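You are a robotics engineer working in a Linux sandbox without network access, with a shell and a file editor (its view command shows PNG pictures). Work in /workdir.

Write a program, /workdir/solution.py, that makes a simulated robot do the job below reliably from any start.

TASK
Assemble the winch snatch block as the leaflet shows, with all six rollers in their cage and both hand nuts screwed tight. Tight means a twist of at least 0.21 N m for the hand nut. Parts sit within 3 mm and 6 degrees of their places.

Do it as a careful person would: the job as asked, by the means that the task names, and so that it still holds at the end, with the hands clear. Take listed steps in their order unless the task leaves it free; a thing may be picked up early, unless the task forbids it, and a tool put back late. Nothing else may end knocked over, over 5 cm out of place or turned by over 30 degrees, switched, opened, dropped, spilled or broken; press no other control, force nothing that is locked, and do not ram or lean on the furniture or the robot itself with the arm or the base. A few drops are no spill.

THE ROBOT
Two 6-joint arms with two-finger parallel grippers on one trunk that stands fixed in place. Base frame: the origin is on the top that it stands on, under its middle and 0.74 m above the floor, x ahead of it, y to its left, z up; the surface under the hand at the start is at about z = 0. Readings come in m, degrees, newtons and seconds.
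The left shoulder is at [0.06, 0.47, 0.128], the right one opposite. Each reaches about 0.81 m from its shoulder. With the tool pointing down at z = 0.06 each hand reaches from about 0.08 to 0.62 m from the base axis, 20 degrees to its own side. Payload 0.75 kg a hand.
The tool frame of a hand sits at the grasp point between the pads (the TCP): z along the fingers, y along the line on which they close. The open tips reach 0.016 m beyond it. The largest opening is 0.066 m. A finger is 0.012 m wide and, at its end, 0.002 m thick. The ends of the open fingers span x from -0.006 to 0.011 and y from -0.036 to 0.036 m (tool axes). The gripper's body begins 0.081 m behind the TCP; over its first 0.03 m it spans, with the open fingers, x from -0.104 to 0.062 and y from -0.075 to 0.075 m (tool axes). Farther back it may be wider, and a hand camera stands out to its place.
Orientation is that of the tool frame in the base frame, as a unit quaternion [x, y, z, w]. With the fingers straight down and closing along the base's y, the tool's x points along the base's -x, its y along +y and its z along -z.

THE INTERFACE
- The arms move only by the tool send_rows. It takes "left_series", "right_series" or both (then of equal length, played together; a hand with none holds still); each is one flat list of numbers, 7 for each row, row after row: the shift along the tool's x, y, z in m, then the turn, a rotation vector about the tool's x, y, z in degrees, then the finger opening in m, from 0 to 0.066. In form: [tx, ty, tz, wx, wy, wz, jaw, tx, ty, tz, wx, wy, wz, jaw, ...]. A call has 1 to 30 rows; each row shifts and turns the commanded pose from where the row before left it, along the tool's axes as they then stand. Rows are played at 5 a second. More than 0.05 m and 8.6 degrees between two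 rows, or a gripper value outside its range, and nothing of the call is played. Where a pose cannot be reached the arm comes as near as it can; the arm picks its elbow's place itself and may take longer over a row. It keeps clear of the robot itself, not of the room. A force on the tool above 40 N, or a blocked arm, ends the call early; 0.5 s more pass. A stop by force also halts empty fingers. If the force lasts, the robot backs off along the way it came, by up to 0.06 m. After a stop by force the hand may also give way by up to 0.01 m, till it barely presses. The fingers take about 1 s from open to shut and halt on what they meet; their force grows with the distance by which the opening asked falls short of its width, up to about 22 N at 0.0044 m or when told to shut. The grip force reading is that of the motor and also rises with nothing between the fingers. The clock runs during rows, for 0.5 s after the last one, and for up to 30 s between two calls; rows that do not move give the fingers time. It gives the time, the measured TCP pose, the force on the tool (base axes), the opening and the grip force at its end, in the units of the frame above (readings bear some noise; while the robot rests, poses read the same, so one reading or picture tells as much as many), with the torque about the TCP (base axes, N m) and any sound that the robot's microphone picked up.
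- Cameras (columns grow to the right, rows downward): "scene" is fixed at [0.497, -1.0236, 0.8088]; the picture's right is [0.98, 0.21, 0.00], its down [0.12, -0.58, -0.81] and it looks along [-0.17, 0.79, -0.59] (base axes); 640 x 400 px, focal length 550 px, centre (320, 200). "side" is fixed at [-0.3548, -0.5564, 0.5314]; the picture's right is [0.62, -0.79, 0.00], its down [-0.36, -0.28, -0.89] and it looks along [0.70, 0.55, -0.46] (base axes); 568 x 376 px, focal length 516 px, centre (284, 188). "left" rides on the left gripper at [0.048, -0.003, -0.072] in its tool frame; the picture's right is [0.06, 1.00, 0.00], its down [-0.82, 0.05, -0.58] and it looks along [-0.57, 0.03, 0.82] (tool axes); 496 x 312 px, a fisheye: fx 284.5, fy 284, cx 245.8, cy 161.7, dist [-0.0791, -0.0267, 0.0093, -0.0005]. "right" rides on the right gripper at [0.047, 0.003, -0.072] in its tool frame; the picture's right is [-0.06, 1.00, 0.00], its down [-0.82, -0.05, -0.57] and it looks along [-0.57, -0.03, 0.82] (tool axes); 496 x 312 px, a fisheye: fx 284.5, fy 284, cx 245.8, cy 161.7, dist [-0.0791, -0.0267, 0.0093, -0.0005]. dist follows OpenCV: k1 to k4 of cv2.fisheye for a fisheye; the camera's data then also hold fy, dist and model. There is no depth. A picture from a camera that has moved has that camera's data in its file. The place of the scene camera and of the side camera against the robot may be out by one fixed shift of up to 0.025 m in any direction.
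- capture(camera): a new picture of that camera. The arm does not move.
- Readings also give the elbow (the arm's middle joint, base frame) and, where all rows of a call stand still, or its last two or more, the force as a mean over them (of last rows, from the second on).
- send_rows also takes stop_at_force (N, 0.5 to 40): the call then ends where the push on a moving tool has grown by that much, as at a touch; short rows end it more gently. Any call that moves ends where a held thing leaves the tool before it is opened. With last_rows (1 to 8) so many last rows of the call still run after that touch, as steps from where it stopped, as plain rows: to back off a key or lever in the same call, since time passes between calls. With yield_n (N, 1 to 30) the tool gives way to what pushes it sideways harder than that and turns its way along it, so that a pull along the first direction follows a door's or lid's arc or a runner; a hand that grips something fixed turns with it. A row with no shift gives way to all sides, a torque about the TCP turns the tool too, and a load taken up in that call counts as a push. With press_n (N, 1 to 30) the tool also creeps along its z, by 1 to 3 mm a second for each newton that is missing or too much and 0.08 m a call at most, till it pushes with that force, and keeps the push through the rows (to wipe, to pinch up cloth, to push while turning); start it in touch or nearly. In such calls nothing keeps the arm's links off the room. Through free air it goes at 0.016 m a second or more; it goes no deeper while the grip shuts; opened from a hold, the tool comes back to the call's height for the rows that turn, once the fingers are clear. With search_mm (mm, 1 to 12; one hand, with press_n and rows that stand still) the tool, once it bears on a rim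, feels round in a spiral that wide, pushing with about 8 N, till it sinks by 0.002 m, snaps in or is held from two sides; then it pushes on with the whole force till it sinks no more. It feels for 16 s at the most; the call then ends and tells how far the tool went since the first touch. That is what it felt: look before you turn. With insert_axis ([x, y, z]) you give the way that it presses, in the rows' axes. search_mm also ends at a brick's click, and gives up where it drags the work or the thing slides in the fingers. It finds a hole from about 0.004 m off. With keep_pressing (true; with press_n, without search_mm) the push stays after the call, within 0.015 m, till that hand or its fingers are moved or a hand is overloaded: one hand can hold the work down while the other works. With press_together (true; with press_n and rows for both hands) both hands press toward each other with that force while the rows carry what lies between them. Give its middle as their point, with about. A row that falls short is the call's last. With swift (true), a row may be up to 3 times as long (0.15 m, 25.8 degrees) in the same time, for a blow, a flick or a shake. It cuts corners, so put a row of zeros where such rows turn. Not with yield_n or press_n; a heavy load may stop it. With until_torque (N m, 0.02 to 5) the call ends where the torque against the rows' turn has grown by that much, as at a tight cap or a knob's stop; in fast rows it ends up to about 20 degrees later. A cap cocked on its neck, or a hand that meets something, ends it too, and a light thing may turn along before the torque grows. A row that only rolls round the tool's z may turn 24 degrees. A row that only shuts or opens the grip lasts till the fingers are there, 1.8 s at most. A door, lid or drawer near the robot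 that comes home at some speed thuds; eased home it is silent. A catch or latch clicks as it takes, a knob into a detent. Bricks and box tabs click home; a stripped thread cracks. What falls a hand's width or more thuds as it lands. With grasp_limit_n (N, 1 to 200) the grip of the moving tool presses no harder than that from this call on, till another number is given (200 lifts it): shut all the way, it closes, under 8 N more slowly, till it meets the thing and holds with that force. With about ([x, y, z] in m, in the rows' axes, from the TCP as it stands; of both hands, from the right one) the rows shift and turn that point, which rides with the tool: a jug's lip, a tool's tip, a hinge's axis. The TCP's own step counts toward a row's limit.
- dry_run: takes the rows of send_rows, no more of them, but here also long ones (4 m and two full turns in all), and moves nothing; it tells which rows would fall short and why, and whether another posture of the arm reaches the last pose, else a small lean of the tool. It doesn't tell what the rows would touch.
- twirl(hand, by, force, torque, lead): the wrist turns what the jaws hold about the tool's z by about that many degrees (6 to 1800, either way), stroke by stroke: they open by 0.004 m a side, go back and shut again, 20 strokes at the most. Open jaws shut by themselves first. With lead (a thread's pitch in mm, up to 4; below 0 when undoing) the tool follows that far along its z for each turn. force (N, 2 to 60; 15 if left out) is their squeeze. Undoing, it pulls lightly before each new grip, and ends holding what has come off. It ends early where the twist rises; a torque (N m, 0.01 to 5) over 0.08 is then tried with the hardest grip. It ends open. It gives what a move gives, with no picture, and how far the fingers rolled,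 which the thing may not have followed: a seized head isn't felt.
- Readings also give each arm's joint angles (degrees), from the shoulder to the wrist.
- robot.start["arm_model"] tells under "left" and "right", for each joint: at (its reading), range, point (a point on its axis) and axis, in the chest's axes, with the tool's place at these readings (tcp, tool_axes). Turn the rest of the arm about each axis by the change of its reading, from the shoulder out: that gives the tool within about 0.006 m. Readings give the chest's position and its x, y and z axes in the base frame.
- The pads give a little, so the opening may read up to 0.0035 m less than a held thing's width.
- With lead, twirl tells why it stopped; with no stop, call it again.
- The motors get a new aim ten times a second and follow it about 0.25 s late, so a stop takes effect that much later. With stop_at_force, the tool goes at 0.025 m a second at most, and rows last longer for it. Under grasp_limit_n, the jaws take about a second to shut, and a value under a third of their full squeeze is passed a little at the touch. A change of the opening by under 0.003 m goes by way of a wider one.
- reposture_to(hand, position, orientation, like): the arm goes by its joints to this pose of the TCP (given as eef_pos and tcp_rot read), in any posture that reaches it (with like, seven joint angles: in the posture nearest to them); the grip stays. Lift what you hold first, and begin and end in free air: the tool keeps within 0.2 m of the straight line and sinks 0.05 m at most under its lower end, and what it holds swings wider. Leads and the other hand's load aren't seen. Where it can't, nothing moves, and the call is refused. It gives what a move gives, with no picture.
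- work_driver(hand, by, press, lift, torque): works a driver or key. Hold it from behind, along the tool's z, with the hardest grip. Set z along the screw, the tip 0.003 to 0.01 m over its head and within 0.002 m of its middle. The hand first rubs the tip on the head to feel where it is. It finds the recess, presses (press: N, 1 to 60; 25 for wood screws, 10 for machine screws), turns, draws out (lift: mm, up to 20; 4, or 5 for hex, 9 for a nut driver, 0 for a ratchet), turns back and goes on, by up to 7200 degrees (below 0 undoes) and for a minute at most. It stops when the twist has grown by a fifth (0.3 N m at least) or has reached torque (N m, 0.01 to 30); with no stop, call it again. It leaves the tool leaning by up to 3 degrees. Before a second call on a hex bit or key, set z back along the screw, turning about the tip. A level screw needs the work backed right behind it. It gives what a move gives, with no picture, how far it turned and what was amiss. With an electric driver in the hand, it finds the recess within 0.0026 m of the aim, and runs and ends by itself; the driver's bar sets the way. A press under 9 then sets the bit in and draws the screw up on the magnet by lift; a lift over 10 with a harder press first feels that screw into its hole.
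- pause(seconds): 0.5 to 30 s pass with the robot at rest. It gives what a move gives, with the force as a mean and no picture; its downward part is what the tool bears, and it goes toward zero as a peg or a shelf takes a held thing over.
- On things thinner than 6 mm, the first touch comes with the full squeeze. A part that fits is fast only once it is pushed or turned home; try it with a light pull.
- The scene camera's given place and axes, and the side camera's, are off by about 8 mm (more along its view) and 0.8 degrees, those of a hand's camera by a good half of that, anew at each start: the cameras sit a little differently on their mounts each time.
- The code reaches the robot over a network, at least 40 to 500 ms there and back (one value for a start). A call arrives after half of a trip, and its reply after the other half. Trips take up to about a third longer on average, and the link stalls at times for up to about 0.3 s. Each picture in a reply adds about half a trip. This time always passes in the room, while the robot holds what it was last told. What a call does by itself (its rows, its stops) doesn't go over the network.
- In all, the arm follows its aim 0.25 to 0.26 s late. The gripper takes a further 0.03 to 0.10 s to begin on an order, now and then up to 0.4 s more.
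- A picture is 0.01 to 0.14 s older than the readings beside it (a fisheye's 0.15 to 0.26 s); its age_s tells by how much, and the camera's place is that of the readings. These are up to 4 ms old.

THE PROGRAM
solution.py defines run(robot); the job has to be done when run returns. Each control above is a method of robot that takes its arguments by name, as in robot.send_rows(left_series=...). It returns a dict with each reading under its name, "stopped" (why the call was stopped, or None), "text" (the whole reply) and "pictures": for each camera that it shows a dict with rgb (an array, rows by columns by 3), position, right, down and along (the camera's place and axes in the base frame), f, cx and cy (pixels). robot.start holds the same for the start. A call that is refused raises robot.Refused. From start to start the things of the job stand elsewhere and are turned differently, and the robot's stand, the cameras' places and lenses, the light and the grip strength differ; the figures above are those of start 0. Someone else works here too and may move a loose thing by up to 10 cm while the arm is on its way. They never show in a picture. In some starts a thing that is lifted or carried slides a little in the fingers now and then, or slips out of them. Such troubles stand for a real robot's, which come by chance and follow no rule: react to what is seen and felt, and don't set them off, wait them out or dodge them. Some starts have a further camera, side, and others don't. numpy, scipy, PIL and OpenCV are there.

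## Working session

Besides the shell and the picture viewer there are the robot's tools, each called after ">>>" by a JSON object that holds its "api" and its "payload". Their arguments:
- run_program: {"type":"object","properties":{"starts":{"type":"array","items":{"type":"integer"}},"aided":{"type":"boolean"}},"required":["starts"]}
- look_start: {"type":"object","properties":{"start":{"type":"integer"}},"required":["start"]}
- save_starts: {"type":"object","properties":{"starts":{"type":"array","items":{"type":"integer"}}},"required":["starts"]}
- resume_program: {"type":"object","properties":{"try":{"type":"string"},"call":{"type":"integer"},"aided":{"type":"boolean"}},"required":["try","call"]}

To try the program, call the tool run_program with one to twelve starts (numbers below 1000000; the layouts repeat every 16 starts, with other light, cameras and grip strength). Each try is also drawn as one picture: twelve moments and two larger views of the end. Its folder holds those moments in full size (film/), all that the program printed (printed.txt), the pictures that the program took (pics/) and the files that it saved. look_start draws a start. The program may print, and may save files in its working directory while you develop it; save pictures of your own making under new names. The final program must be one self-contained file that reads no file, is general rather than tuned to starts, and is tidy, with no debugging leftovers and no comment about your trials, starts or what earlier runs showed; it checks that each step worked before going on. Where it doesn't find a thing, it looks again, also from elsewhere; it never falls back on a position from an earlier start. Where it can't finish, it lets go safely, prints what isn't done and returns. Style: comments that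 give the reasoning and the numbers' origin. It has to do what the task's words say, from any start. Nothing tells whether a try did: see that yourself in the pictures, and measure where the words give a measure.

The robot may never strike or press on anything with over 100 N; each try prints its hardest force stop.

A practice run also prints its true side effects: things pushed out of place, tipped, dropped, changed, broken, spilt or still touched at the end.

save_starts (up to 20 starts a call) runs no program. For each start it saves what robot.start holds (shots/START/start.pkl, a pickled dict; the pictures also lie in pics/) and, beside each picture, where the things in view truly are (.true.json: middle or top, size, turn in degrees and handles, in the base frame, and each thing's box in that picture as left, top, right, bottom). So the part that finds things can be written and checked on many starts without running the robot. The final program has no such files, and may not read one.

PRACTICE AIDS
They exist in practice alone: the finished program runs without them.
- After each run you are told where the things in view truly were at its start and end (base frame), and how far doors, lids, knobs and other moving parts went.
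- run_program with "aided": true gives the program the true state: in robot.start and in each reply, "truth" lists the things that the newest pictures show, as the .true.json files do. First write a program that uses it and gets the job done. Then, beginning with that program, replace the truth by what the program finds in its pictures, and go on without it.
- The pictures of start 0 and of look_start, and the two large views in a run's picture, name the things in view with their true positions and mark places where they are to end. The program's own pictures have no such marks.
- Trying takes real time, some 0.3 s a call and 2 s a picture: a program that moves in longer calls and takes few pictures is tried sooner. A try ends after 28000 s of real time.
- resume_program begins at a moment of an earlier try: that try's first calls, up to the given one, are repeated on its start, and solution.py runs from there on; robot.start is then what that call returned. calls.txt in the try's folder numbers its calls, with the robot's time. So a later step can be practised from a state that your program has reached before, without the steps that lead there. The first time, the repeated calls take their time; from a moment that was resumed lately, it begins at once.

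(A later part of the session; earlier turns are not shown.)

>>> {"api": "run_program", "payload": {"starts": [35,38,42,47,1,20,7,29,16,41,44,46], "aided": true}}

```text
start 35: the program ran to its end; ended at 1820 s after 1496 calls; force stops 0; side effects: none; picture: runs/022_start35/film.png
truly, at the start (base frame, m): lower cheek middle [0.335, 0.09, 0.031], turned -91.0 degrees; thrust washer middle [0.333, -0.133, 0.014], turned -90.0 degrees; thrust washer middle [0.333, -0.211, 0.014], turned -90.0 degrees; inner race middle [0.478, -0.018, 0.011], turned -174.0 degrees; rope sheave middle [0.297, 0.342, 0.015], turned -89.0 degrees; roller cage middle [0.213, 0.106, 0.01], turned -101.0 degrees; steel roller middle [0.445, 0.106, 0.01], turned 69.0 degrees; steel roller middle [0.462, -0.311, 0.014], turned -32.0 degrees; steel roller middle [0.224, -0.013, 0.01], turned 63.0 degrees; steel roller middle [0.33, -0.286, 0.014], turned 121.0 degrees; steel roller middle [0.324, -0.315, 0.014], turned -41.0 degrees; steel roller middle [0.192, -0.092, 0.01], turned -38.0 degrees; spacer bush middle [0.467, -0.1, 0.019], turned -101.0 degrees; anchor eye middle [0.457, -0.191, 0.012], turned -136.0 degrees; upper cheek middle [0.429, 0.366, 0.024], turned -89.0 degrees; hand nut middle [0.471, 0.061, 0.009], turned 110.0 degrees
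truly, at the end (base frame, m): lower cheek middle [0.336, 0.09, 0.031], turned -92.0 degrees; thrust washer middle [0.337, 0.128, 0.01], turned -136.0 degrees; thrust washer middle [0.336, 0.129, 0.036], turned -16.0 degrees; inner race middle [0.337, 0.129, 0.023], turned 152.0 degrees; rope sheave middle [0.337, 0.128, 0.023], turned -106.0 degrees; roller cage middle [0.337, 0.128, 0.022], turned -91.0 degrees; steel roller middle [0.356, 0.14, 0.023], turned 153.0 degrees; steel roller middle [0.355, 0.117, 0.024], turned -179.0 degrees; steel roller middle [0.318, 0.14, 0.023], turned 99.0 degrees; spacer bush middle [0.334, 0.034, 0.023], turned -85.0 degrees; anchor eye middle [0.333, -0.001, 0.015], turned -93.0 degrees; upper cheek middle [0.336, 0.098, 0.05], turned -92.0 degrees; hand nut middle [0.337, 0.129, 0.052], turned 136.0 degrees; hand nut middle [0.334, 0.034, 0.052], turned -172.0 degrees; orange t-shirt middle [0.331, 0.574, 0.036], its own corners (two of the hem, then the upper outer ends) [[0.253, 0.62, 0.006], [0.422, 0.627, 0.007], [0.383, 0.587, 0.006], [0.305, 0.568, 0.005]], the middle of its top edge [0.419, 0.539, 0.017], 18% lying open; sheave tray middle [0.367, 0.363, 0.006], turned -89.0 degrees
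The snatch block is assembled, and both hand nuts are tight.

start 38: the program ran to its end; ended at 1495 s after 1217 calls; force stops 0; side effects: none; picture: runs/022_start38/film.png
truly, at the start (base frame, m): lower cheek middle [0.243, 0.03, 0.031], turned 7.0 degrees; thrust washer middle [0.333, -0.133, 0.014], turned -90.0 degrees; thrust washer middle [0.333, -0.211, 0.014], turned -90.0 degrees; inner race middle [0.316, -0.284, 0.015], turned 149.0 degrees; rope sheave middle [0.303, 0.397, 0.015], turned -90.0 degrees; roller cage middle [0.179, 0.202, 0.01], turned 78.0 degrees; steel roller middle [0.471, -0.02, 0.01], turned 91.0 degrees; steel roller middle [0.404, -0.217, 0.014], turned -159.0 degrees; steel roller middle [0.405, -0.156, 0.014], turned -94.0 degrees; steel roller middle [0.176, -0.104, 0.01], turned 25.0 degrees; steel roller middle [0.309, -0.376, 0.01], turned 30.0 degrees; steel roller middle [0.18, -0.248, 0.01], turned 55.0 degrees; spacer bush middle [0.466, 0.135, 0.015], turned 67.0 degrees; anchor eye middle [0.469, -0.206, 0.012], turned -90.0 degrees; upper cheek middle [0.437, 0.354, 0.024], turned -90.0 degrees; hand nut middle [0.417, 0.027, 0.009], turned -165.0 degrees
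truly, at the end (base frame, m): lower cheek middle [0.243, 0.03, 0.031], turned 7.0 degrees; thrust washer middle [0.205, 0.026, 0.036], turned -68.0 degrees; thrust washer middle [0.204, 0.026, 0.01], turned -68.0 degrees; inner race middle [0.205, 0.026, 0.023], turned -144.0 degrees; rope sheave middle [0.205, 0.026, 0.023], turned -144.0 degrees; roller cage middle [0.205, 0.025, 0.022], turned 66.0 degrees; steel roller middle [0.227, 0.027, 0.024], turned 50.0 degrees; steel roller middle [0.183, 0.024, 0.023], turned 178.0 degrees; steel roller middle [0.191, 0.044, 0.023], turned -22.0 degrees; steel roller middle [0.197, 0.006, 0.023], turned 19.0 degrees; steel roller middle [0.215, 0.045, 0.023], turned 78.0 degrees; steel roller middle [0.218, 0.007, 0.023], turned 118.0 degrees; spacer bush middle [0.299, 0.037, 0.023], turned 64.0 degrees; anchor eye middle [0.335, 0.041, 0.015], turned 7.0 degrees; upper cheek middle [0.234, 0.029, 0.05], turned 7.0 degrees; hand nut middle [0.204, 0.026, 0.052], turned 98.0 degrees
The snatch block is assembled, and both hand nuts are tight.

start 42: the program ran to its end; ended at 1534 s after 1306 calls; force stops 0; side effects: none; picture: runs/022_start42/film.png
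truly, at the start (base frame, m): lower cheek middle [0.243, 0.083, 0.031], turned -107.0 degrees; thrust washer middle [0.333, -0.133, 0.014], turned -90.0 degrees; thrust washer middle [0.333, -0.211, 0.014], turned -90.0 degrees; inner race middle [0.123, -0.322, 0.011], turned 113.0 degrees; rope sheave middle [0.301, 0.407, 0.015], turned -92.0 degrees; roller cage middle [0.396, 0.127, 0.01], turned -49.0 degrees; steel roller middle [0.282, -0.078, 0.01], turned -117.0 degrees; steel roller middle [0.424, -0.058, 0.01], turned 135.0 degrees; steel roller middle [0.228, -0.099, 0.01], turned -23.0 degrees; steel roller middle [0.325, -0.346, 0.01], turned 153.0 degrees; steel roller middle [0.318, -0.39, 0.01], turned 78.0 degrees; steel roller middle [0.209, -0.162, 0.01], turned -174.0 degrees; spacer bush middle [0.453, -0.01, 0.015], turned 33.0 degrees; anchor eye middle [0.469, -0.206, 0.012], turned -90.0 degrees; upper cheek middle [0.433, 0.358, 0.024], turned -92.0 degrees; hand nut middle [0.162, -0.225, 0.009], turned -22.0 degrees
truly, at the end (base frame, m): lower cheek middle [0.243, 0.083, 0.031], turned -107.0 degrees; thrust washer middle [0.255, 0.12, 0.036], turned -76.0 degrees; thrust washer middle [0.255, 0.121, 0.01], turned -2.0 degrees; inner race middle [0.255, 0.12, 0.023], turned 172.0 degrees; rope sheave middle [0.256, 0.119, 0.023], turned -139.0 degrees; roller cage middle [0.256, 0.12, 0.022], turned -48.0 degrees; steel roller middle [0.241, 0.137, 0.023], turned -74.0 degrees; steel roller middle [0.249, 0.098, 0.023], turned 165.0 degrees; steel roller middle [0.234, 0.115, 0.023], turned -10.0 degrees; steel roller middle [0.27, 0.104, 0.023], turned -175.0 degrees; steel roller middle [0.277, 0.126, 0.023], turned -153.0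 degrees; steel roller middle [0.262, 0.141, 0.023], turned 156.0 degrees; spacer bush middle [0.227, 0.03, 0.023], turned 55.0 degrees; anchor eye middle [0.216, -0.004, 0.015], turned -108.0 degrees; upper cheek middle [0.246, 0.091, 0.05], turned -107.0 degrees; hand nut middle [0.227, 0.029, 0.052], turned -53.0 degrees
The snatch block is assembled, and both hand nuts are tight.

start 47: the program ran to its end; ended at 1775 s after 1381 calls; force stops 0; side effects: none; picture: runs/022_start47/film.png
truly, at the start (base frame, m): lower cheek middle [0.32, 0.109, 0.031], turned -89.0 degrees; thrust washer middle [0.333, -0.133, 0.014], turned -90.0 degrees; thrust washer middle [0.333, -0.211, 0.014], turned -90.0 degrees; inner race middle [0.324, -0.376, 0.011], turned 37.0 degrees; rope sheave middle [0.297, 0.339, 0.015], turned -14.0 degrees; roller cage middle [0.194, 0.182, 0.01], turned -178.0 degrees; steel roller middle [0.592, -0.199, 0.01], turned -138.0 degrees; steel roller middle [0.204, -0.184, 0.01], turned -9.0 degrees; steel roller middle [0.5, -0.365, 0.01], turned -163.0 degrees; steel roller middle [0.309, -0.261, 0.014], turned 89.0 degrees; steel roller middle [0.223, 0.01, 0.01], turned -165.0 degrees; steel roller middle [0.142, -0.246, 0.01], turned 0.0 degrees; spacer bush middle [0.278, -0.055, 0.015], turned -83.0 degrees; anchor eye middle [0.434, -0.159, 0.012], turned -116.0 degrees; upper cheek middle [0.487, 0.374, 0.024], turned 0.0 degrees; hand nut middle [0.266, -0.387, 0.009], turned -100.0 degrees
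truly, at the end (base frame, m): lower cheek middle [0.32, 0.108, 0.031], turned -89.0 degrees; thrust washer middle [0.319, 0.148, 0.01], turned -75.0 degrees; thrust washer middle [0.319, 0.148, 0.036], turned -45.0 degrees; inner race middle [0.319, 0.147, 0.023], turned 141.0 degrees; rope sheave middle [0.319, 0.147, 0.023], turned -44.0 degrees; roller cage middle [0.319, 0.148, 0.022], turned -149.0 degrees; steel roller middle [0.338, 0.158, 0.023], turned 134.0 degrees; steel roller middle [0.319, 0.17, 0.023], turned 152.0 degrees; steel roller middle [0.32, 0.126, 0.024], turned -97.0 degrees; steel roller middle [0.338, 0.138, 0.023], turned 179.0 degrees; steel roller middle [0.3, 0.158, 0.023], turned -122.0 degrees; steel roller middle [0.3, 0.136, 0.023], turned -89.0 degrees; spacer bush middle [0.32, 0.052, 0.023], turned -87.0 degrees; anchor eye middle [0.321, 0.016, 0.015], turned -88.0 degrees; upper cheek middle [0.319, 0.117, 0.05], turned -89.0 degrees; hand nut middle [0.319, 0.147, 0.052], turned 3.0 degrees
The snatch block is assembled, and both hand nuts are tight.

start 1: the program ran to its end; ended at 1594 s after 1344 calls; force stops 0; side effects: none; picture: runs/022_start1/film.png
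truly, at the start (base frame, m): lower cheek middle [0.242, 0.11, 0.031], turned 14.0 degrees; thrust washer middle [0.333, -0.133, 0.014], turned -90.0 degrees; thrust washer middle [0.333, -0.211, 0.014], turned -90.0 degrees; inner race middle [0.625, -0.188, 0.011], turned 90.0 degrees; rope sheave middle [0.3, 0.401, 0.015], turned -91.0 degrees; roller cage middle [0.445, 0.144, 0.01], turned -150.0 degrees; steel roller middle [0.493, -0.127, 0.014], turned -105.0 degrees; steel roller middle [0.404, -0.247, 0.014], turned 69.0 degrees; steel roller middle [0.179, -0.279, 0.01], turned 33.0 degrees; steel roller middle [0.456, -0.004, 0.01], turned -126.0 degrees; steel roller middle [0.303, -0.057, 0.01], turned -43.0 degrees; steel roller middle [0.187, -0.369, 0.01], turned 76.0 degrees; spacer bush middle [0.628, -0.258, 0.015], turned 166.0 degrees; anchor eye middle [0.469, -0.206, 0.012], turned -90.0 degrees; upper cheek middle [0.434, 0.357, 0.024], turned -91.0 degrees; hand nut middle [0.442, 0.048, 0.009], turned 16.0 degrees
truly, at the end (base frame, m): lower cheek middle [0.242, 0.11, 0.031], turned 14.0 degrees; thrust washer middle [0.204, 0.1, 0.036], turned -60.0 degrees; thrust washer middle [0.205, 0.1, 0.01], turned -31.0 degrees; inner race middle [0.205, 0.1, 0.023], turned -105.0 degrees; rope sheave middle [0.205, 0.1, 0.023], turned -135.0 degrees; roller cage middle [0.205, 0.1, 0.022], turned -166.0 degrees; spacer bush middle [0.297, 0.124, 0.023], turned -107.0 degrees; anchor eye middle [0.331, 0.132, 0.015], turned 13.0 degrees; upper cheek middle [0.234, 0.108, 0.05], turned 14.0 degrees; hand nut middle [0.296, 0.124, 0.052], turned -25.0 degrees; hand nut middle [0.204, 0.1, 0.052], turned 59.0 degrees; orange t-shirt middle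 [0.331, 0.574, 0.036], its own corners (two of the hem, then the upper outer ends) [[0.253, 0.62, 0.006], [0.422, 0.627, 0.007], [0.383, 0.587, 0.006], [0.305, 0.568, 0.005]], the middle of its top edge [0.419, 0.539, 0.017], 18% lying open; sheave tray middle [0.372, 0.355, 0.006], turned -91.0 degrees; t-shirt basket middle [0.33, 0.662, 0.03], turned -180.0 degrees; green t-shirt middle [0.319, 0.729, 0.041], its own corners (two of the hem, then the upper outer ends) [[0.422, 0.729, 0.006], [0.289, 0.746, 0.006], [0.295, 0.674, 0.005], [0.355, 0.748, 0.024]], the middle of its top edge [0.394, 0.722, 0.023], 16% lying open; roller tray middle [0.375, -0.205, 0.006], turned -90.0 degrees
The snatch block is assembled, and both hand nuts are tight.

start 20: the program ran to its end; ended at 1830 s after 1400 calls; force stops 0; side effects: none; picture: runs/022_start20/film.png
truly, at the start (base frame, m): lower cheek middle [0.32, 0.095, 0.031], turned -90.0 degrees; thrust washer middle [0.333, -0.133, 0.014], turned -90.0 degrees; thrust washer middle [0.333, -0.211, 0.014], turned -90.0 degrees; inner race middle [0.426, -0.371, 0.011], turned 40.0 degrees; rope sheave middle [0.296, 0.358, 0.015], turned 7.0 degrees; roller cage middle [0.179, 0.214, 0.01], turned -107.0 degrees; steel roller middle [0.487, -0.049, 0.01], turned -133.0 degrees; steel roller middle [0.489, -0.292, 0.014], turned 54.0 degrees; steel roller middle [0.35, -0.339, 0.01], turned 103.0 degrees; steel roller middle [0.174, -0.244, 0.01], turned 168.0 degrees; steel roller middle [0.227, 0.07, 0.01], turned -167.0 degrees; steel roller middle [0.133, -0.22, 0.01], turned 92.0 degrees; spacer bush middle [0.414, 0.106, 0.015], turned 75.0 degrees; anchor eye middle [0.324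, -0.05, 0.008], turned -179.0 degrees; upper cheek middle [0.485, 0.395, 0.024], turned -20.0 degrees; hand nut middle [0.491, 0.023, 0.009], turned 81.0 degrees
truly, at the end (base frame, m): lower cheek middle [0.32, 0.095, 0.031], turned -90.0 degrees; thrust washer middle [0.32, 0.134, 0.01], turned -75.0 degrees; thrust washer middle [0.32, 0.134, 0.036], turned -31.0 degrees; rope sheave middle [0.321, 0.133, 0.023], turned -21.0 degrees; roller cage middle [0.32, 0.133, 0.022], turned -90.0 degrees; steel roller middle [0.32, 0.111, 0.024], turned 21.0 degrees; steel roller middle [0.301, 0.122, 0.024], turned -69.0 degrees; steel roller middle [0.3, 0.144, 0.023], turned -134.0 degrees; steel roller middle [0.339, 0.122, 0.023], turned 37.0 degrees; spacer bush middle [0.32, 0.039, 0.023], turned 59.0 degrees; anchor eye middle [0.319, 0.002, 0.015], turned -91.0 degrees; upper cheek middle [0.32, 0.104, 0.05], turned -90.0 degrees; hand nut middle [0.32, 0.134, 0.052], turned 48.0 degrees; hand nut middle [0.32, 0.039, 0.052], turned -127.0 degrees; orange t-shirt middle [0.331, 0.574, 0.036], its own corners (two of the hem, then the upper outer ends) [[0.253, 0.62, 0.006], [0.422, 0.627, 0.007], [0.383, 0.587, 0.006], [0.305, 0.568, 0.005]], the middle of its top edge [0.42, 0.539, 0.017], 18% lying open; sheave tray middle [0.375, 0.352, 0.006], turned -90.0 degrees
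The snatch block is assembled, and both hand nuts are tight.

start 7: the program ran to its end; ended at 1488 s after 1285 calls; force stops 0; side effects: none; picture: runs/022_start7/film.png
truly, at the start (base frame, m): lower cheek middle [0.192, 0.103, 0.031], turned 172.0 degrees; thrust washer middle [0.333, -0.133, 0.014], turned -90.0 degrees; thrust washer middle [0.333, -0.211, 0.014], turned -90.0 degrees; inner race middle [0.434, -0.002, 0.011], turned -168.0 degrees; rope sheave middle [0.305, 0.41, 0.015], turned -90.0 degrees; roller cage middle [0.203, 0.25, 0.01], turned 95.0 degrees; steel roller middle [0.297, -0.377, 0.01], turned -129.0 degrees; steel roller middle [0.48, 0.017, 0.01], turned -28.0 degrees; steel roller middle [0.201, -0.413, 0.01], turned -71.0 degrees; steel roller middle [0.24, -0.381, 0.01], turned -34.0 degrees; steel roller middle [0.26, -0.054, 0.01], turned 176.0 degrees; steel roller middle [0.495, -0.118, 0.014], turned 5.0 degrees; spacer bush middle [0.341, -0.071, 0.015], turned -171.0 degrees; anchor eye middle [0.451, -0.23, 0.012], turned 151.0 degrees; upper cheek middle [0.439, 0.367, 0.024], turned -90.0 degrees; hand nut middle [0.478, -0.357, 0.009], turned 104.0 degrees
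truly, at the end (base frame, m): lower cheek middle [0.192, 0.103, 0.031], turned 171.0 degrees; thrust washer middle [0.231, 0.097, 0.036], turned -98.0 degrees; thrust washer middle [0.231, 0.098, 0.01], turned -23.0 degrees; inner race middle [0.231, 0.097, 0.023], turned 169.0 degrees; rope sheave middle [0.231, 0.096, 0.023], turned -129.0 degrees; roller cage middle [0.231, 0.096, 0.022], turned 49.0 degrees; steel roller middle [0.238, 0.075, 0.023], turned -73.0 degrees; steel roller middle [0.246, 0.113, 0.023], turned 134.0 degrees; steel roller middle [0.252, 0.092, 0.023], turned -118.0 degrees; spacer bush middle [0.137, 0.112, 0.023], turned -172.0 degrees; anchor eye middle [0.101, 0.118, 0.015], turned 171.0 degrees; upper cheek middle [0.201, 0.102, 0.05], turned 171.0 degrees; hand nut middle [0.231, 0.097, 0.052], turned 84.0 degrees; hand nut middle [0.137, 0.112, 0.052], turned -137.0 degrees; orange t-shirt middle [0.331, 0.574, 0.036], its own corners (two of the hem, then the upper outer ends) [[0.253, 0.62, 0.006], [0.422, 0.627, 0.007], [0.383, 0.587, 0.006], [0.305, 0.568, 0.005]], the middle of its top edge [0.419, 0.539, 0.017], 18% lying open; sheave tray middle [0.377, 0.365, 0.006], turned -90.0 degrees
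The snatch block is assembled, and both hand nuts are tight.

start 29: the program ran to its end; ended at 2352 s after 1584 calls; force stops 0; side effects: none; picture: runs/022_start29/film.png
truly, at the start (base frame, m): lower cheek middle [0.357, 0.1, 0.031], turned 3.0 degrees; thrust washer middle [0.333, -0.133, 0.014], turned -90.0 degrees; thrust washer middle [0.333, -0.211, 0.014], turned -90.0 degrees; inner race middle [0.18, -0.318, 0.011], turned 56.0 degrees; rope sheave middle [0.182, 0.173, 0.011], turned 6.0 degrees; roller cage middle [0.299, 0.434, 0.014], turned -51.0 degrees; steel roller middle [0.338, -0.054, 0.01], turned -80.0 degrees; steel roller middle [0.223, -0.148, 0.01], turned -55.0 degrees; steel roller middle [0.194, 0.062, 0.01], turned -57.0 degrees; steel roller middle [0.423, 0.009, 0.01], turned -140.0 degrees; steel roller middle [0.191, -0.116, 0.01], turned -45.0 degrees; steel roller middle [0.257, -0.073, 0.01], turned -142.0 degrees; spacer bush middle [0.528, -0.186, 0.015], turned 16.0 degrees; anchor eye middle [0.469, -0.206, 0.012], turned -90.0 degrees; upper cheek middle [0.413, 0.277, 0.024], turned 10.0 degrees; hand nut middle [0.304, -0.348, 0.009], turned -65.0 degrees
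truly, at the end (base frame, m): lower cheek middle [0.357, 0.1, 0.031], turned 2.0 degrees; thrust washer middle [0.317, 0.098, 0.036], turned -87.0 degrees; thrust washer middle [0.318, 0.099, 0.01], turned -42.0 degrees; inner race middle [0.317, 0.098, 0.023], turned 104.0 degrees; rope sheave middle [0.318, 0.098, 0.023], turned -83.0 degrees; roller cage middle [0.318, 0.099, 0.022], turned -117.0 degrees; spacer bush middle [0.413, 0.102, 0.023], turned 51.0 degrees; anchor eye middle [0.449, 0.105, 0.015], turned 4.0 degrees; upper cheek middle [0.348, 0.099, 0.05], turned 3.0 degrees; hand nut middle [0.318, 0.099, 0.052], turned -85.0 degrees; hand nut middle [0.413, 0.103, 0.052], turned 62.0 degrees; orange t-shirt middle [0.331, 0.574, 0.036], its own corners (two of the hem, then the upper outer ends) [[0.253, 0.62, 0.006], [0.422, 0.627, 0.007], [0.383, 0.587, 0.006], [0.305, 0.568, 0.005]], the middle of its top edge [0.419, 0.539, 0.017], 18% lying open; sheave tray middle [0.375, 0.352, 0.006], turned -90.0 degrees; t-shirt basket middle [0.33, 0.662, 0.03], turned -180.0 degrees; green t-shirt middle [0.319, 0.729, 0.041], its own corners (two of the hem, then the upper outer ends) [[0.422, 0.729, 0.006], [0.289, 0.746, 0.006], [0.295, 0.674, 0.005], [0.355, 0.748, 0.024]], the middle of its top edge [0.394, 0.722, 0.023], 16% lying open; roller tray middle [0.375, -0.205, 0.006], turned -90.0 degrees
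The snatch block is assembled, and both hand nuts are tight.

start 16: the program ran to its end; ended at 1798 s after 1353 calls; force stops 0; side effects: none; picture: runs/022_start16/film.png
truly, at the start (base frame, m): lower cheek middle [0.198, 0.082, 0.031], turned -149.0 degrees; thrust washer middle [0.333, -0.133, 0.014], turned -90.0 degrees; thrust washer middle [0.333, -0.211, 0.014], turned -90.0 degrees; inner race middle [0.492, -0.219, 0.015], turned 173.0 degrees; rope sheave middle [0.303, 0.397, 0.015], turned -90.0 degrees; roller cage middle [0.421, 0.131, 0.01], turned 149.0 degrees; steel roller middle [0.456, -0.124, 0.014], turned -21.0 degrees; steel roller middle [0.321, -0.062, 0.01], turned -143.0 degrees; steel roller middle [0.322, -0.307, 0.014], turned 67.0 degrees; steel roller middle [0.196, -0.268, 0.01], turned -83.0 degrees; steel roller middle [0.222, -0.065, 0.01], turned -144.0 degrees; steel roller middle [0.299, -0.36, 0.01], turned -139.0 degrees; spacer bush middle [0.134, -0.269, 0.015], turned -171.0 degrees; anchor eye middle [0.12, -0.16, 0.008], turned -143.0 degrees; upper cheek middle [0.437, 0.354, 0.024], turned -90.0 degrees; hand nut middle [0.57, -0.202, 0.009], turned 167.0 degrees
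truly, at the end (base frame, m): lower cheek middle [0.198, 0.082, 0.031], turned -149.0 degrees; thrust washer middle [0.231, 0.103, 0.01], turned -95.0 degrees; thrust washer middle [0.232, 0.103, 0.036], turned -74.0 degrees; inner race middle [0.231, 0.103, 0.023], turned -127.0 degrees; rope sheave middle [0.231, 0.103, 0.023], turned -135.0 degrees; roller cage middle [0.231, 0.103, 0.022], turned 93.0 degrees; steel roller middle [0.233, 0.082, 0.023], turned 15.0 degrees; steel roller middle [0.25, 0.114, 0.023], turned 145.0 degrees; steel roller middle [0.251, 0.092, 0.023], turned -87.0 degrees; steel roller middle [0.23, 0.125, 0.023], turned -79.0 degrees; steel roller middle [0.211, 0.112, 0.023], turned -89.0 degrees; steel roller middle [0.213, 0.092, 0.024], turned -108.0 degrees; spacer bush middle [0.15, 0.054, 0.023], turned -178.0 degrees; anchor eye middle [0.119, 0.036, 0.015], turned -149.0 degrees; upper cheek middle [0.206, 0.087, 0.05], turned -149.0 degrees; hand nut middle [0.15, 0.054, 0.052], turned 40.0 degrees
The snatch block is assembled, and both hand nuts are tight.

start 41: the program ran to its end; ended at 1731 s after 1283 calls; force stops 0; side effects: none; picture: runs/022_start41/film.png
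truly, at the start (base frame, m): lower cheek middle [0.286, 0.088, 0.031], turned 57.0 degrees; thrust washer middle [0.333, -0.133, 0.014], turned -90.0 degrees; thrust washer middle [0.333, -0.211, 0.014], turned -90.0 degrees; inner race middle [0.389, -0.058, 0.011], turned -87.0 degrees; rope sheave middle [0.303, 0.397, 0.015], turned -90.0 degrees; roller cage middle [0.181, 0.312, 0.01], turned 139.0 degrees; steel roller middle [0.226, -0.214, 0.01], turned 31.0 degrees; steel roller middle [0.483, 0.167, 0.01], turned 19.0 degrees; steel roller middle [0.203, -0.073, 0.01], turned -64.0 degrees; steel roller middle [0.426, 0.024, 0.01], turned 102.0 degrees; steel roller middle [0.385, -0.186, 0.014], turned -33.0 degrees; steel roller middle [0.35, -0.286, 0.014], turned -42.0 degrees; spacer bush middle [0.457, -0.033, 0.015], turned -10.0 degrees; anchor eye middle [0.46, -0.198, 0.012], turned 92.0 degrees; upper cheek middle [0.485, 0.406, 0.024], turned 173.0 degrees; hand nut middle [0.152, -0.065, 0.009], turned 25.0 degrees
truly, at the end (base frame, m): lower cheek middle [0.285, 0.09, 0.031], turned 57.0 degrees; thrust washer middle [0.264, 0.057, 0.036], turned -77.0 degrees; thrust washer middle [0.263, 0.057, 0.01], turned -78.0 degrees; inner race middle [0.264, 0.057, 0.023], turned -106.0 degrees; rope sheave middle [0.264, 0.057, 0.023], turned -139.0 degrees; roller cage middle [0.264, 0.057, 0.022], turned 177.0 degrees; steel roller middle [0.285, 0.056, 0.024], turned 24.0 degrees; steel roller middle [0.252, 0.039, 0.023], turned -80.0 degrees; steel roller middle [0.274, 0.037, 0.023], turned 36.0 degrees; steel roller middle [0.241, 0.059, 0.023], turned -83.0 degrees; steel roller middle [0.254, 0.077, 0.024], turned 47.0 degrees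; spacer bush middle [0.316, 0.138, 0.023], turned -3.0 degrees; anchor eye middle [0.335, 0.168, 0.015], turned 57.0 degrees; upper cheek middle [0.28, 0.083, 0.05], turned 56.0 degrees; hand nut middle [0.263, 0.058, 0.052], turned 14.0 degrees; hand nut middle [0.315, 0.137, 0.052], turned -71.0 degrees
The snatch block is assembled, and both hand nuts are tight.

start 44: the program ran to its end; ended at 1725 s after 1505 calls; force stops 0; side effects: none; picture: runs/022_start44/film.png
truly, at the start (base frame, m): lower cheek middle [0.394, 0.052, 0.031], turned -100.0 degrees; thrust washer middle [0.333, -0.133, 0.014], turned -90.0 degrees; thrust washer middle [0.333, -0.211, 0.014], turned -90.0 degrees; inner race middle [0.458, -0.191, 0.015], turned -101.0 degrees; rope sheave middle [0.303, 0.397, 0.015], turned -90.0 degrees; roller cage middle [0.197, 0.154, 0.01], turned -126.0 degrees; steel roller middle [0.503, 0.128, 0.01], turned 70.0 degrees; steel roller middle [0.27, -0.095, 0.014], turned 170.0 degrees; steel roller middle [0.502, -0.03, 0.01], turned 131.0 degrees; steel roller middle [0.175, -0.292, 0.01], turned 84.0 degrees; steel roller middle [0.48, -0.361, 0.01], turned -75.0 degrees; steel roller middle [0.462, -0.312, 0.014], turned 28.0 degrees; spacer bush middle [0.196, -0.15, 0.015], turned 115.0 degrees; anchor eye middle [0.568, -0.258, 0.008], turned -84.0 degrees; upper cheek middle [0.437, 0.354, 0.024], turned -90.0 degrees; hand nut middle [0.399, -0.238, 0.013], turned -139.0 degrees
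truly, at the end (base frame, m): lower cheek middle [0.375, 0.088, 0.031], turned -111.0 degrees; thrust washer middle [0.388, 0.124, 0.01], turned -66.0 degrees; thrust washer middle [0.389, 0.124, 0.036], turned 25.0 degrees; inner race middle [0.389, 0.124, 0.023], turned -61.0 degrees; rope sheave middle [0.389, 0.124, 0.023], turned -126.0 degrees; roller cage middle [0.39, 0.124, 0.022], turned -111.0 degrees; steel roller middle [0.412, 0.126, 0.023], turned -176.0 degrees; steel roller middle [0.403, 0.107, 0.023], turned -4.0 degrees; spacer bush middle [0.354, 0.036, 0.023], turned 114.0 degrees; anchor eye middle [0.341, 0.003, 0.015], turned -112.0 degrees; upper cheek middle [0.378, 0.097, 0.05], turned -111.0 degrees; hand nut middle [0.389, 0.124, 0.052], turned -110.0 degrees; hand nut middle [0.354, 0.036, 0.052], turned -58.0 degrees; orange t-shirt middle [0.331, 0.574, 0.036], its own corners (two of the hem, then the upper outer ends) [[0.253, 0.62, 0.006], [0.422, 0.627, 0.007], [0.383, 0.587, 0.006], [0.305, 0.568, 0.005]], the middle of its top edge [0.42, 0.539, 0.017], 18% lying open; sheave tray middle [0.375, 0.352, 0.006], turned -90.0 degrees; t-shirt basket middle [0.33, 0.662, 0.03], turned 180.0 degrees
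The snatch block is assembled, and both hand nuts are tight.

start 46: the program ran to its end; ended at 1860 s after 1405 calls; force stops 0; side effects: none; picture: runs/022_start46/film.png
truly, at the start (base frame, m): lower cheek middle [0.318, 0.13, 0.031], turned 176.0 degrees; thrust washer middle [0.333, -0.133, 0.014], turned -90.0 degrees; thrust washer middle [0.333, -0.211, 0.014], turned -90.0 degrees; inner race middle [0.315, -0.067, 0.011], turned 173.0 degrees; rope sheave middle [0.302, 0.415, 0.015], turned -91.0 degrees; roller cage middle [0.266, 0.312, 0.014], turned -11.0 degrees; steel roller middle [0.315, -0.404, 0.01], turned -71.0 degrees; steel roller middle [0.098, -0.144, 0.01], turned 161.0 degrees; steel roller middle [0.188, -0.097, 0.01], turned -8.0 degrees; steel roller middle [0.217, -0.006, 0.01], turned -15.0 degrees; steel roller middle [0.465, -0.063, 0.006], turned -176.0 degrees; steel roller middle [0.444, -0.158, 0.014], turned -81.0 degrees; spacer bush middle [0.403, -0.199, 0.019], turned -87.0 degrees; anchor eye middle [0.463, -0.258, 0.012], turned 93.0 degrees; upper cheek middle [0.436, 0.371, 0.024], turned -91.0 degrees; hand nut middle [0.421, -0.419, 0.009], turned -164.0 degrees
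truly, at the end (base frame, m): lower cheek middle [0.318, 0.13, 0.031], turned 176.0 degrees; thrust washer middle [0.358, 0.128, 0.036], turned -80.0 degrees; thrust washer middle [0.357, 0.128, 0.01], turned -34.0 degrees; inner race middle [0.358, 0.128, 0.023], turned -150.0 degrees; rope sheave middle [0.358, 0.127, 0.023], turned -141.0 degrees; roller cage middle [0.358, 0.127, 0.022], turned -64.0 degrees; steel roller middle [0.367, 0.107, 0.023], turned 33.0 degrees; steel roller middle [0.345, 0.109, 0.024], turned -83.0 degrees; steel roller middle [0.371, 0.145, 0.023], turned -51.0 degrees; steel roller middle [0.381, 0.125, 0.023], turned 26.0 degrees; steel roller middle [0.349, 0.148, 0.024], turned 128.0 degrees; steel roller middle [0.336, 0.129, 0.024], turned 43.0 degrees; spacer bush middle [0.262, 0.134, 0.023], turned -53.0 degrees; anchor eye middle [0.227, 0.137, 0.015], turned 176.0 degrees; upper cheek middle [0.328, 0.13, 0.05], turned 176.0 degrees; hand nut middle [0.262, 0.134, 0.052], turned -86.0 degrees
The snatch block is assembled, and both hand nuts are tight.
```

```bash
cd /workdir; cat > dev/sb.sh <<'E'
#!/bin/bash
# sb.sh NNN : setbacks of a batch
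for d in /workdir/runs/$1_*; do echo "== ${d##*/}"; grep -E "SETB|!!|Trace|PRESSED|Error" $d/log.txt | grep -v "SETBACK the [a-z]* arm stopped" | cut -c1-130 | awk '{k=$0; sub(/^c[0-9]+ /,"",k); if(k==p){n++} else {if(n)print "   (x"n" more)"; n=0; print}; p=k} END{if(n)print "   (x"n" more)"}' | head -16; done
E
chmod +x dev/sb.sh; dev/sb.sh 022
```

```text
== 022_start1
== 022_start16
c549 PRESSED -0.67
== 022_start20
== 022_start29
c184 SETBACK the sheave is not where it was
c466 PRESSED -1.38
c638 PRESSED -0.69
c724 SETBACK the roller has slipped
== 022_start35
c143 !! send_rows stopped in row 9 (left hand): the held thing left the tool; the commanded pose is now the measured one | clock: 
c193 !! send_rows stopped in row 10 (right hand): the held thing left the tool; the commanded pose is now the measured one | clock
c1053 !! send_rows stopped in row 1 (left hand): the held thing left the tool; the commanded pose is now the measured one | clock:
== 022_start38
c364 PRESSED -0.68
c591 PRESSED -0.53
== 022_start41
c255 SETBACK the cage is not where it was
c408 PRESSED -0.82
== 022_start42
== 022_start44
c427 SETBACK the fingers met something on their way round the roller
== 022_start46
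== 022_start47
== 022_start7
```

```bash
cd /workdir && cat dev/build.sh && wc -l dev/src/*.py && cat dev/src/00_head.py dev/src/10_geom.py dev/src/15_shapes.py
```

```text
#!/bin/bash
# usage: build.sh [harness.py]  -> /workdir/solution.py ; dev/lib.py is the same without harness
cd /workdir/dev
python3 - "$@" <<'P'
import glob,sys
src='\n\n\n'.join(open(f).read().strip('\n') for f in sorted(glob.glob('src/*.py')))+'\n'
open('lib.py','w').write(src)
for h in sys.argv[1:]: src+='\n\n'+open(h).read()
compile(src,'solution.py','exec')
open('../solution.py','w').write(src)
P
   23 dev/src/00_head.py
   70 dev/src/10_geom.py
  228 dev/src/15_shapes.py
  303 dev/src/20_arm.py
  129 dev/src/30_view.py
  219 dev/src/40_fit.py
   84 dev/src/45_search.py
   66 dev/src/50_plan.py
  143 dev/src/60_bench.py
  197 dev/src/70_handle.py
  471 dev/src/80_build.py
 1933 total
"""Assembles the winch snatch block in the order of its leaflet.

Lengths are in mm and angles in radians; metres and degrees appear only at the robot's
interface. A pose is a 4 x 4 matrix in the base frame. The "hand" frame has its origin
between the fingertips, z up along the fingers, y along their closing line and x towards
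the side that the hand's camera looks at, so an upright hand is a plain turn about z.
"""
import collections
import copy
import functools
import itertools
import time
from typing import NamedTuple

import cv2
import numpy as np
from scipy.spatial.transform import Rotation

DEG = np.pi / 180


class Setback(Exception):
    """A step did not work out; it may be tried again after a fresh look."""
# ------------------------------------------------------------------------------ poses

def rot_z(angle):
    c, s = np.cos(angle), np.sin(angle)
    return np.array([[c, -s, 0], [s, c, 0], [0, 0, 1]])


def rot_y(angle):
    c, s = np.cos(angle), np.sin(angle)
    return np.array([[c, 0, s], [0, 1, 0], [-s, 0, c]])


def rot(vector):
    return cv2.Rodrigues(np.array(vector, float))[0]


def rotvec(matrix):
    return Rotation.from_matrix(matrix).as_rotvec()


def pose(position=(0, 0, 0), axes=np.eye(3)):
    result = np.eye(4)
    result[:3, :3], result[:3, 3] = axes, position
    return result


def inverse(frame):
    return pose(-frame[:3, :3].T @ frame[:3, 3], frame[:3, :3].T)


def apply(frame, points):
    return np.asarray(points) @ frame[:3, :3].T + frame[:3, 3]


def raised(frame, height):
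    return pose((0, 0, height)) @ frame


def nudged(frame, twist):
    """The pose shifted by twist[:3] and turned about its own origin by twist[3:]."""
    return pose(frame[:3, 3] + twist[:3], rot(twist[3:]) @ frame[:3, :3])


def twist_between(old, new):
    return np.r_[new[:3, 3] - old[:3, 3], rotvec(new[:3, :3] @ old[:3, :3].T)]


def yaw_of(frame):
    return np.arctan2(frame[1, 0] - frame[0, 1], frame[0, 0] + frame[1, 1])


def tilt_of(frame):
    return np.arccos(np.clip(frame[2, 2], -1, 1))


def wrap(angle, period=2 * np.pi):
    return (angle + period / 2) % period - period / 2


def length(vectors):
    return np.linalg.norm(vectors, axis=-1)


def first(option):
    return option[0]


def apart(one, other):
    """Level distance between two poses."""
    return length(one[:2, 3] - other[:2, 3])
# ------------------------------------------------------------------------------ shapes
# All dimensions were triangulated from hand-camera pictures. Polished sides mirror the
# bench, so mostly the rims of top faces serve as edges. An edge point is a row of
# (position, tangent, reach): the outline of a rounded body lies "reach" off its centre line.

def arc(radius, z, centre=(0, 0), span=(0, 2 * np.pi), reach=0):
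    count = max(3, int((span[1] - span[0]) * (1.6 + radius / 6)))
    a = span[0] + (np.arange(count) + 0.5) / count * (span[1] - span[0])
    return np.c_[centre[0] + radius * np.cos(a), centre[1] + radius * np.sin(a),
                 np.full(count, z), -np.sin(a), np.cos(a), np.zeros(count), np.full(count, reach)]


def straight(start, end, count, reach=0):
    start, way = np.array(start, float), np.subtract(end, start)
    steps = (np.arange(count)[:, None] + 0.5) / count
    return np.c_[start + steps * way, np.tile([*way / length(way), reach], (count, 1))]


def polar(radius, angle, z=0):
    return np.array([radius * np.cos(angle), radius * np.sin(angle), z])


def turned(edges, angle):
    return np.c_[edges[:, :3] @ rot_z(angle).T, edges[:, 3:6] @ rot_z(angle).T, edges[:, 6]]


def seen_from_above(edges):
    normals = edges[:, [4, 3]] * (1, -1)
    return edges[:, :2] + edges[:, 6:] * normals, normals


def tube(inner, outer, bottom, top, centre=(0, 0)):
    """An upright hollow cylinder; bodies are unions of these."""
    return [centre[0], centre[1], inner or -np.inf, outer, bottom, top]


def flanks(radius, height):
    """The sides and the foot of an upright cylinder."""
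    return [arc(radius, 0.5)[::2], *(straight((0, 0, 1), (0, 0, height - 1), height // 5, side * radius)
                                     for side in (-1, 1))]


def cheek_rim(span, z):
    """A cheek is the hull of a disc of 61 mm radius and one of 26 mm, "span" apart."""
    a = np.arccos((61 - 26) / span)
    return [arc(61, z, span=(a, 2 * np.pi - a)), arc(26, z, (span, 0), (-a, a)),
            *(straight(polar(61, s, z), polar(26, s, z) + (span, 0, 0), 20) for s in (a, -a))]


def cheek_plate(span, top):
    return [tube(0, 61 - 35 * t, 0, top, (span * t, 0)) for t in (0, 0.4, 0.75, 1)]


def prong_top(angle):
    span = (angle - 12 * DEG, angle + 12 * DEG)
    return [arc(16.8, 20, span=span), arc(27.85, 20, span=span),
            *(straight(polar(17, a, 20), polar(27.5, a, 20), 4) for a in span)]


def lobed_rim():
    """A nut has eight lobes of 1 mm on a radius of 14.9 mm."""
    corners = [polar(14.9 + np.cos(8 * a), a, 18) for a in np.linspace(0, 2 * np.pi, 49) + np.pi / 48]
    return [straight(start, end, 1) for start, end in zip(corners, corners[1:])]


class Shape:
    """A kind of part. Its origin is on its main axis, at its underside."""

    def __init__(self, name, edges, tubes, period=0, levels=(0, 4), top_view=None):
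        self.name, self.edges, self.tubes = name, np.vstack(edges), np.array(tubes, float)
        self.period = period * DEG   # the turn after which it looks the same; 0 if round
        self.levels = levels         # heights it may rest at: bench 0, tray 4, riser 12
        self.upright = self
        self.height = self.tubes[:, 5].max()
        self.radius = (length(self.tubes[:, :2]) + self.tubes[:, 3]).max()
        # A search begins with the circles about the main axis, which no turn changes;
        # a shape that has none is tried at every 15 degrees.
        self.top_view = self.edges if top_view is None else np.vstack(top_view)
        spots, normals = seen_from_above(self.top_view)
        about_axis = abs((spots * normals[:, ::-1] * (1, -1)).sum(axis=1)) < 1e-6
        rings, points = np.unique(np.c_[length(spots), self.top_view[:, 2]][about_axis].round(2),
                                  axis=0, return_counts=True)
        circles = [turned(arc(*ring), a) for ring in rings[points > 6] for a in (0, 1, 2)]
        self.patterns = ([np.vstack(circles)] if circles else
                         [turned(self.top_view, a) for a in np.arange(0, self.period, 15 * DEG)])

    def distance(self, x, y, z):
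        result = np.inf
        for cx, cy, inner, outer, bottom, top in self.tubes.tolist():
            r = np.hypot(x - cx, y - cy)
            result = np.minimum(result, np.maximum(np.maximum(r - outer, inner - r),
                                                   np.maximum(z - top, bottom - z)))
        return result


STUDS = MAIN_STUD, STUD_2 = (0, 0), (95, 0)
KNOB = (47.5, 0)
PRONGS = np.arange(6) * 60 * DEG + 30 * DEG
LOWER_CHEEK = Shape(
    "lower cheek",
    [*cheek_rim(113, 8), arc(29.9, 12), arc(39.9, 12),
     *(arc(r, z, at) for at in STUDS for r, z in ((7.8, 40.8), (4, 63)))],
    [*cheek_plate(113, 8), tube(30, 40, 8, 12),
     *(tube(0, r, 8, top, at) for at in STUDS for r, top in ((7.8, 41), (5, 63))),
     *(tube(0, 2, 8, 21, (129, y)) for y in (-12.3, 12.3))], 360, (0,))
UPPER_CHEEK = Shape(
    "upper cheek", [*cheek_rim(95, 5.6), arc(8, 5.6), arc(8, 5.6, STUD_2), arc(8.4, 24, KNOB)],
    [*cheek_plate(95, 5.6), tube(0, 9, 5, 24, KNOB)], 360, (0, 4, 12))
WASHER = Shape("washer", [arc(28, 4), arc(8.2, 4)], [tube(8.2, 28, 0, 4)], 0, (0, 4, 12))
SHEAVE = Shape("sheave", [arc(54.5, 21), arc(29, 21)], [tube(29, 55, 0, 21)])
RACE = Shape("inner race", [arc(15.6, 22), arc(8.7, 22)], [tube(8.3, 16, 0, 22)])
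CAGE = Shape(
    "cage", [arc(28.15, 2), arc(16.25, 2), *(e for a in PRONGS for e in prong_top(a))],
    [tube(16.3, 28.2, 0, 2), *(tube(0, 0.22 * r, 2, 20, polar(r, a))
                               for a in PRONGS for r in (20, 23.5))], 60)
ROLLER = Shape("roller", [arc(5.1, 19), *flanks(6, 19)], [tube(0, 6, 0, 19)], top_view=[arc(5.1, 19)])
BUSH = Shape("bush", [arc(12.2, 30), arc(8.5, 30), *flanks(12.2, 30)], [tube(8.3, 12.2, 0, 30)],
             top_view=[arc(12.2, 30), arc(8.5, 30), arc(12.2, 0)])
EYE = Shape(
    "eye",
    [arc(22, 16), arc(13, 16), arc(21, 8, (66, 0), reach=-7),
     arc(21, 8, (66, 0), (-2.7, 2.7), 7),
     *(straight((23, 6 * side, 13), (38, 6 * side, 13), 4, -2 * side) for side in (-1, 1))],
    [tube(13, 22, 0, 16), tube(14, 28, 4, 12, (66, 0)),
     *(tube(0, 7.5, 1, 15, (x, 0)) for x in (25, 32, 39))], 360)
NUT = Shape("hand nut", [*lobed_rim(), arc(4.9, 18)], [tube(5, 16, 0, 18)], 45)


class Lying(Shape):
    """A round part that has fallen over. Its origin is on the floor under its middle."""

    def __init__(self, upright):
        inner, r, _, height = upright.tubes[0, 2:]
        half = height / 2
        self.tipped = pose((-half, 0, r), rot_y(90 * DEG))
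        rims = np.vstack([arc(radius, height) for radius in (inner + 0.4, r - 0.5) if radius > 0])
        end = np.c_[apply(self.tipped, rims[:, :3]), rims[:, 3:6] @ rot_y(90 * DEG).T, rims[:, 6]]
        sides = [straight((1 - half, 0, r), (half - 1, 0, r), 10, side * r) for side in (-1, 1)]
        # From above it shows glints along its length, which stop at its ends.
        glints = [straight((-half, y, 1.4 * r), (half, y, 1.4 * r), 6) for y in np.linspace(-r, r, 6)]
        crests = [straight((x, -r, 1.4 * r), (x, r, 1.4 * r), 12) for x in (-half, half)]
        super().__init__(upright.name, [end, turned(end, np.pi), *sides],
                         [tube(0, r, 0, 2 * r, (x, 0)) for x in (-half / 2, half / 2)],
                         180, top_view=glints + crests)
        self.upright = upright

    def distance(self, x, y, z):
        return self.upright.distance(self.tipped[2, 3] - z, y, x - self.tipped[0, 3])


LYING = {shape: Lying(shape) for shape in (RACE, ROLLER, BUSH, NUT)}


class Tray(Shape):
    """A tray of 280 by 240 mm, with a floor 4 mm thick and a rim 11 mm high."""

    def __init__(self):
        corners = [(138, 118, 11), (-138, 118, 11), (-138, -118, 11), (138, -118, 11)]
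        super().__init__("tray", [straight(corners[i - 1], corners[i], 40) for i in range(4)],
                         [tube(0, 184, 0, 11)], 180, (0,))

    def distance(self, x, y, z):
        outside = np.maximum(abs(x) - 140, abs(y) - 120)
        return np.maximum(outside, np.minimum(z - 4, np.maximum(z - 11, -7 - outside)))


TRAY = Tray()
HOLDERS = [(-105, y, 0) for y in range(-90, 91, 36)]   # the roller tray's six empty sockets


class Part:
    def __init__(self, shape, frame):
        self.shape, self.pose, self.levels = shape, frame, shape.levels
        self.support = 0.0    # the share of its visible edges that the last fit found
        self.evidence = 0.0   # the same, marked down where few pictures showed it

    @property
    def position(self):
        return self.pose[:3, 3]

    def covers(self, position, margin=0.0):
        """Whether a place lies within the part's outline, seen from above."""
        centres = apply(self.pose, self.shape.tubes[:, [0, 1, 4]])[:, :2]
        return (length(centres - position[:2]) < self.shape.tubes[:, 3] + margin).any()

    def distance(self, points):
        """About how far these points lie outside the body; below zero inside."""
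        local = apply(inverse(self.pose), points).astype(np.float32)
        return self.shape.distance(local[..., 0], local[..., 1], local[..., 2])


# Cross-sections of a finger: height, from x, to x, and inner and outer side beyond the jaw.
FINGER = np.array([(2, -5, 5, 0, 1.8), (36, -13, 17.3, 3.3, 16.4), (51, -18, 22.6, 4.8, 26),
                   (64, -25, 27, 6, 30), (82, -25, 40, 8, 40)])


def finger_corners(opening, side):
    return np.array([[(x, side * (opening / 2 + y), z) for x in (x0, x1) for y in (y0, y1)]
                     for z, x0, x1, y0, y1 in FINGER])


def finger_edges(opening):
    """The fingers' outline as their own camera sees it."""
    lines = [((-3.3, -0.09, 2.17), (3.3, -0.09, 2.08), 8),
             ((5.55, 0.07, 3.68), (22.6, 4.81, 51.0), 29),
             ((-5.41, 2.7, 4.45), (-11.75, 16.4, 36.0), 28)]
    return np.vstack([straight(*(np.add(line[:2], (0, opening / 2, 0)) * (1, side, 1)), line[2])
                      for line in lines for side in (-1, 1)])


# The part of the bench that the arms can reach: its corner and its size.
BENCH = np.array([(10, -500), (704, 1024)])


def furniture_distance(points):
    """Distance from the fixed things: the leaflet's board, the trunk's pole, the arms' feet."""
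    x, y, z = np.moveaxis(points, -1, 0)
    board = np.maximum((528 - x) * np.sin(62 * DEG) + z * np.cos(62 * DEG), abs(y - 82) - 213)
    off_foot = np.hypot(x - 60, abs(y) - 470)
    feet = np.minimum(np.maximum(off_foot - 110, z - 20), np.maximum(off_foot - 75, z - 180))
    pole = np.hypot(x, y) - np.interp(z, (50, 130), (55, 25))
    return np.minimum(np.minimum(board, pole) - 8, feet)


def open_bench(area, scale=1):
    """A map of the places in an area (corner, size) that no furniture stands on."""
    x, y = np.meshgrid(*(corner + np.arange(0, size, scale) for corner, size in np.transpose(area)))
    return furniture_distance(np.dstack([x, y, 0 * x])) > -8
```

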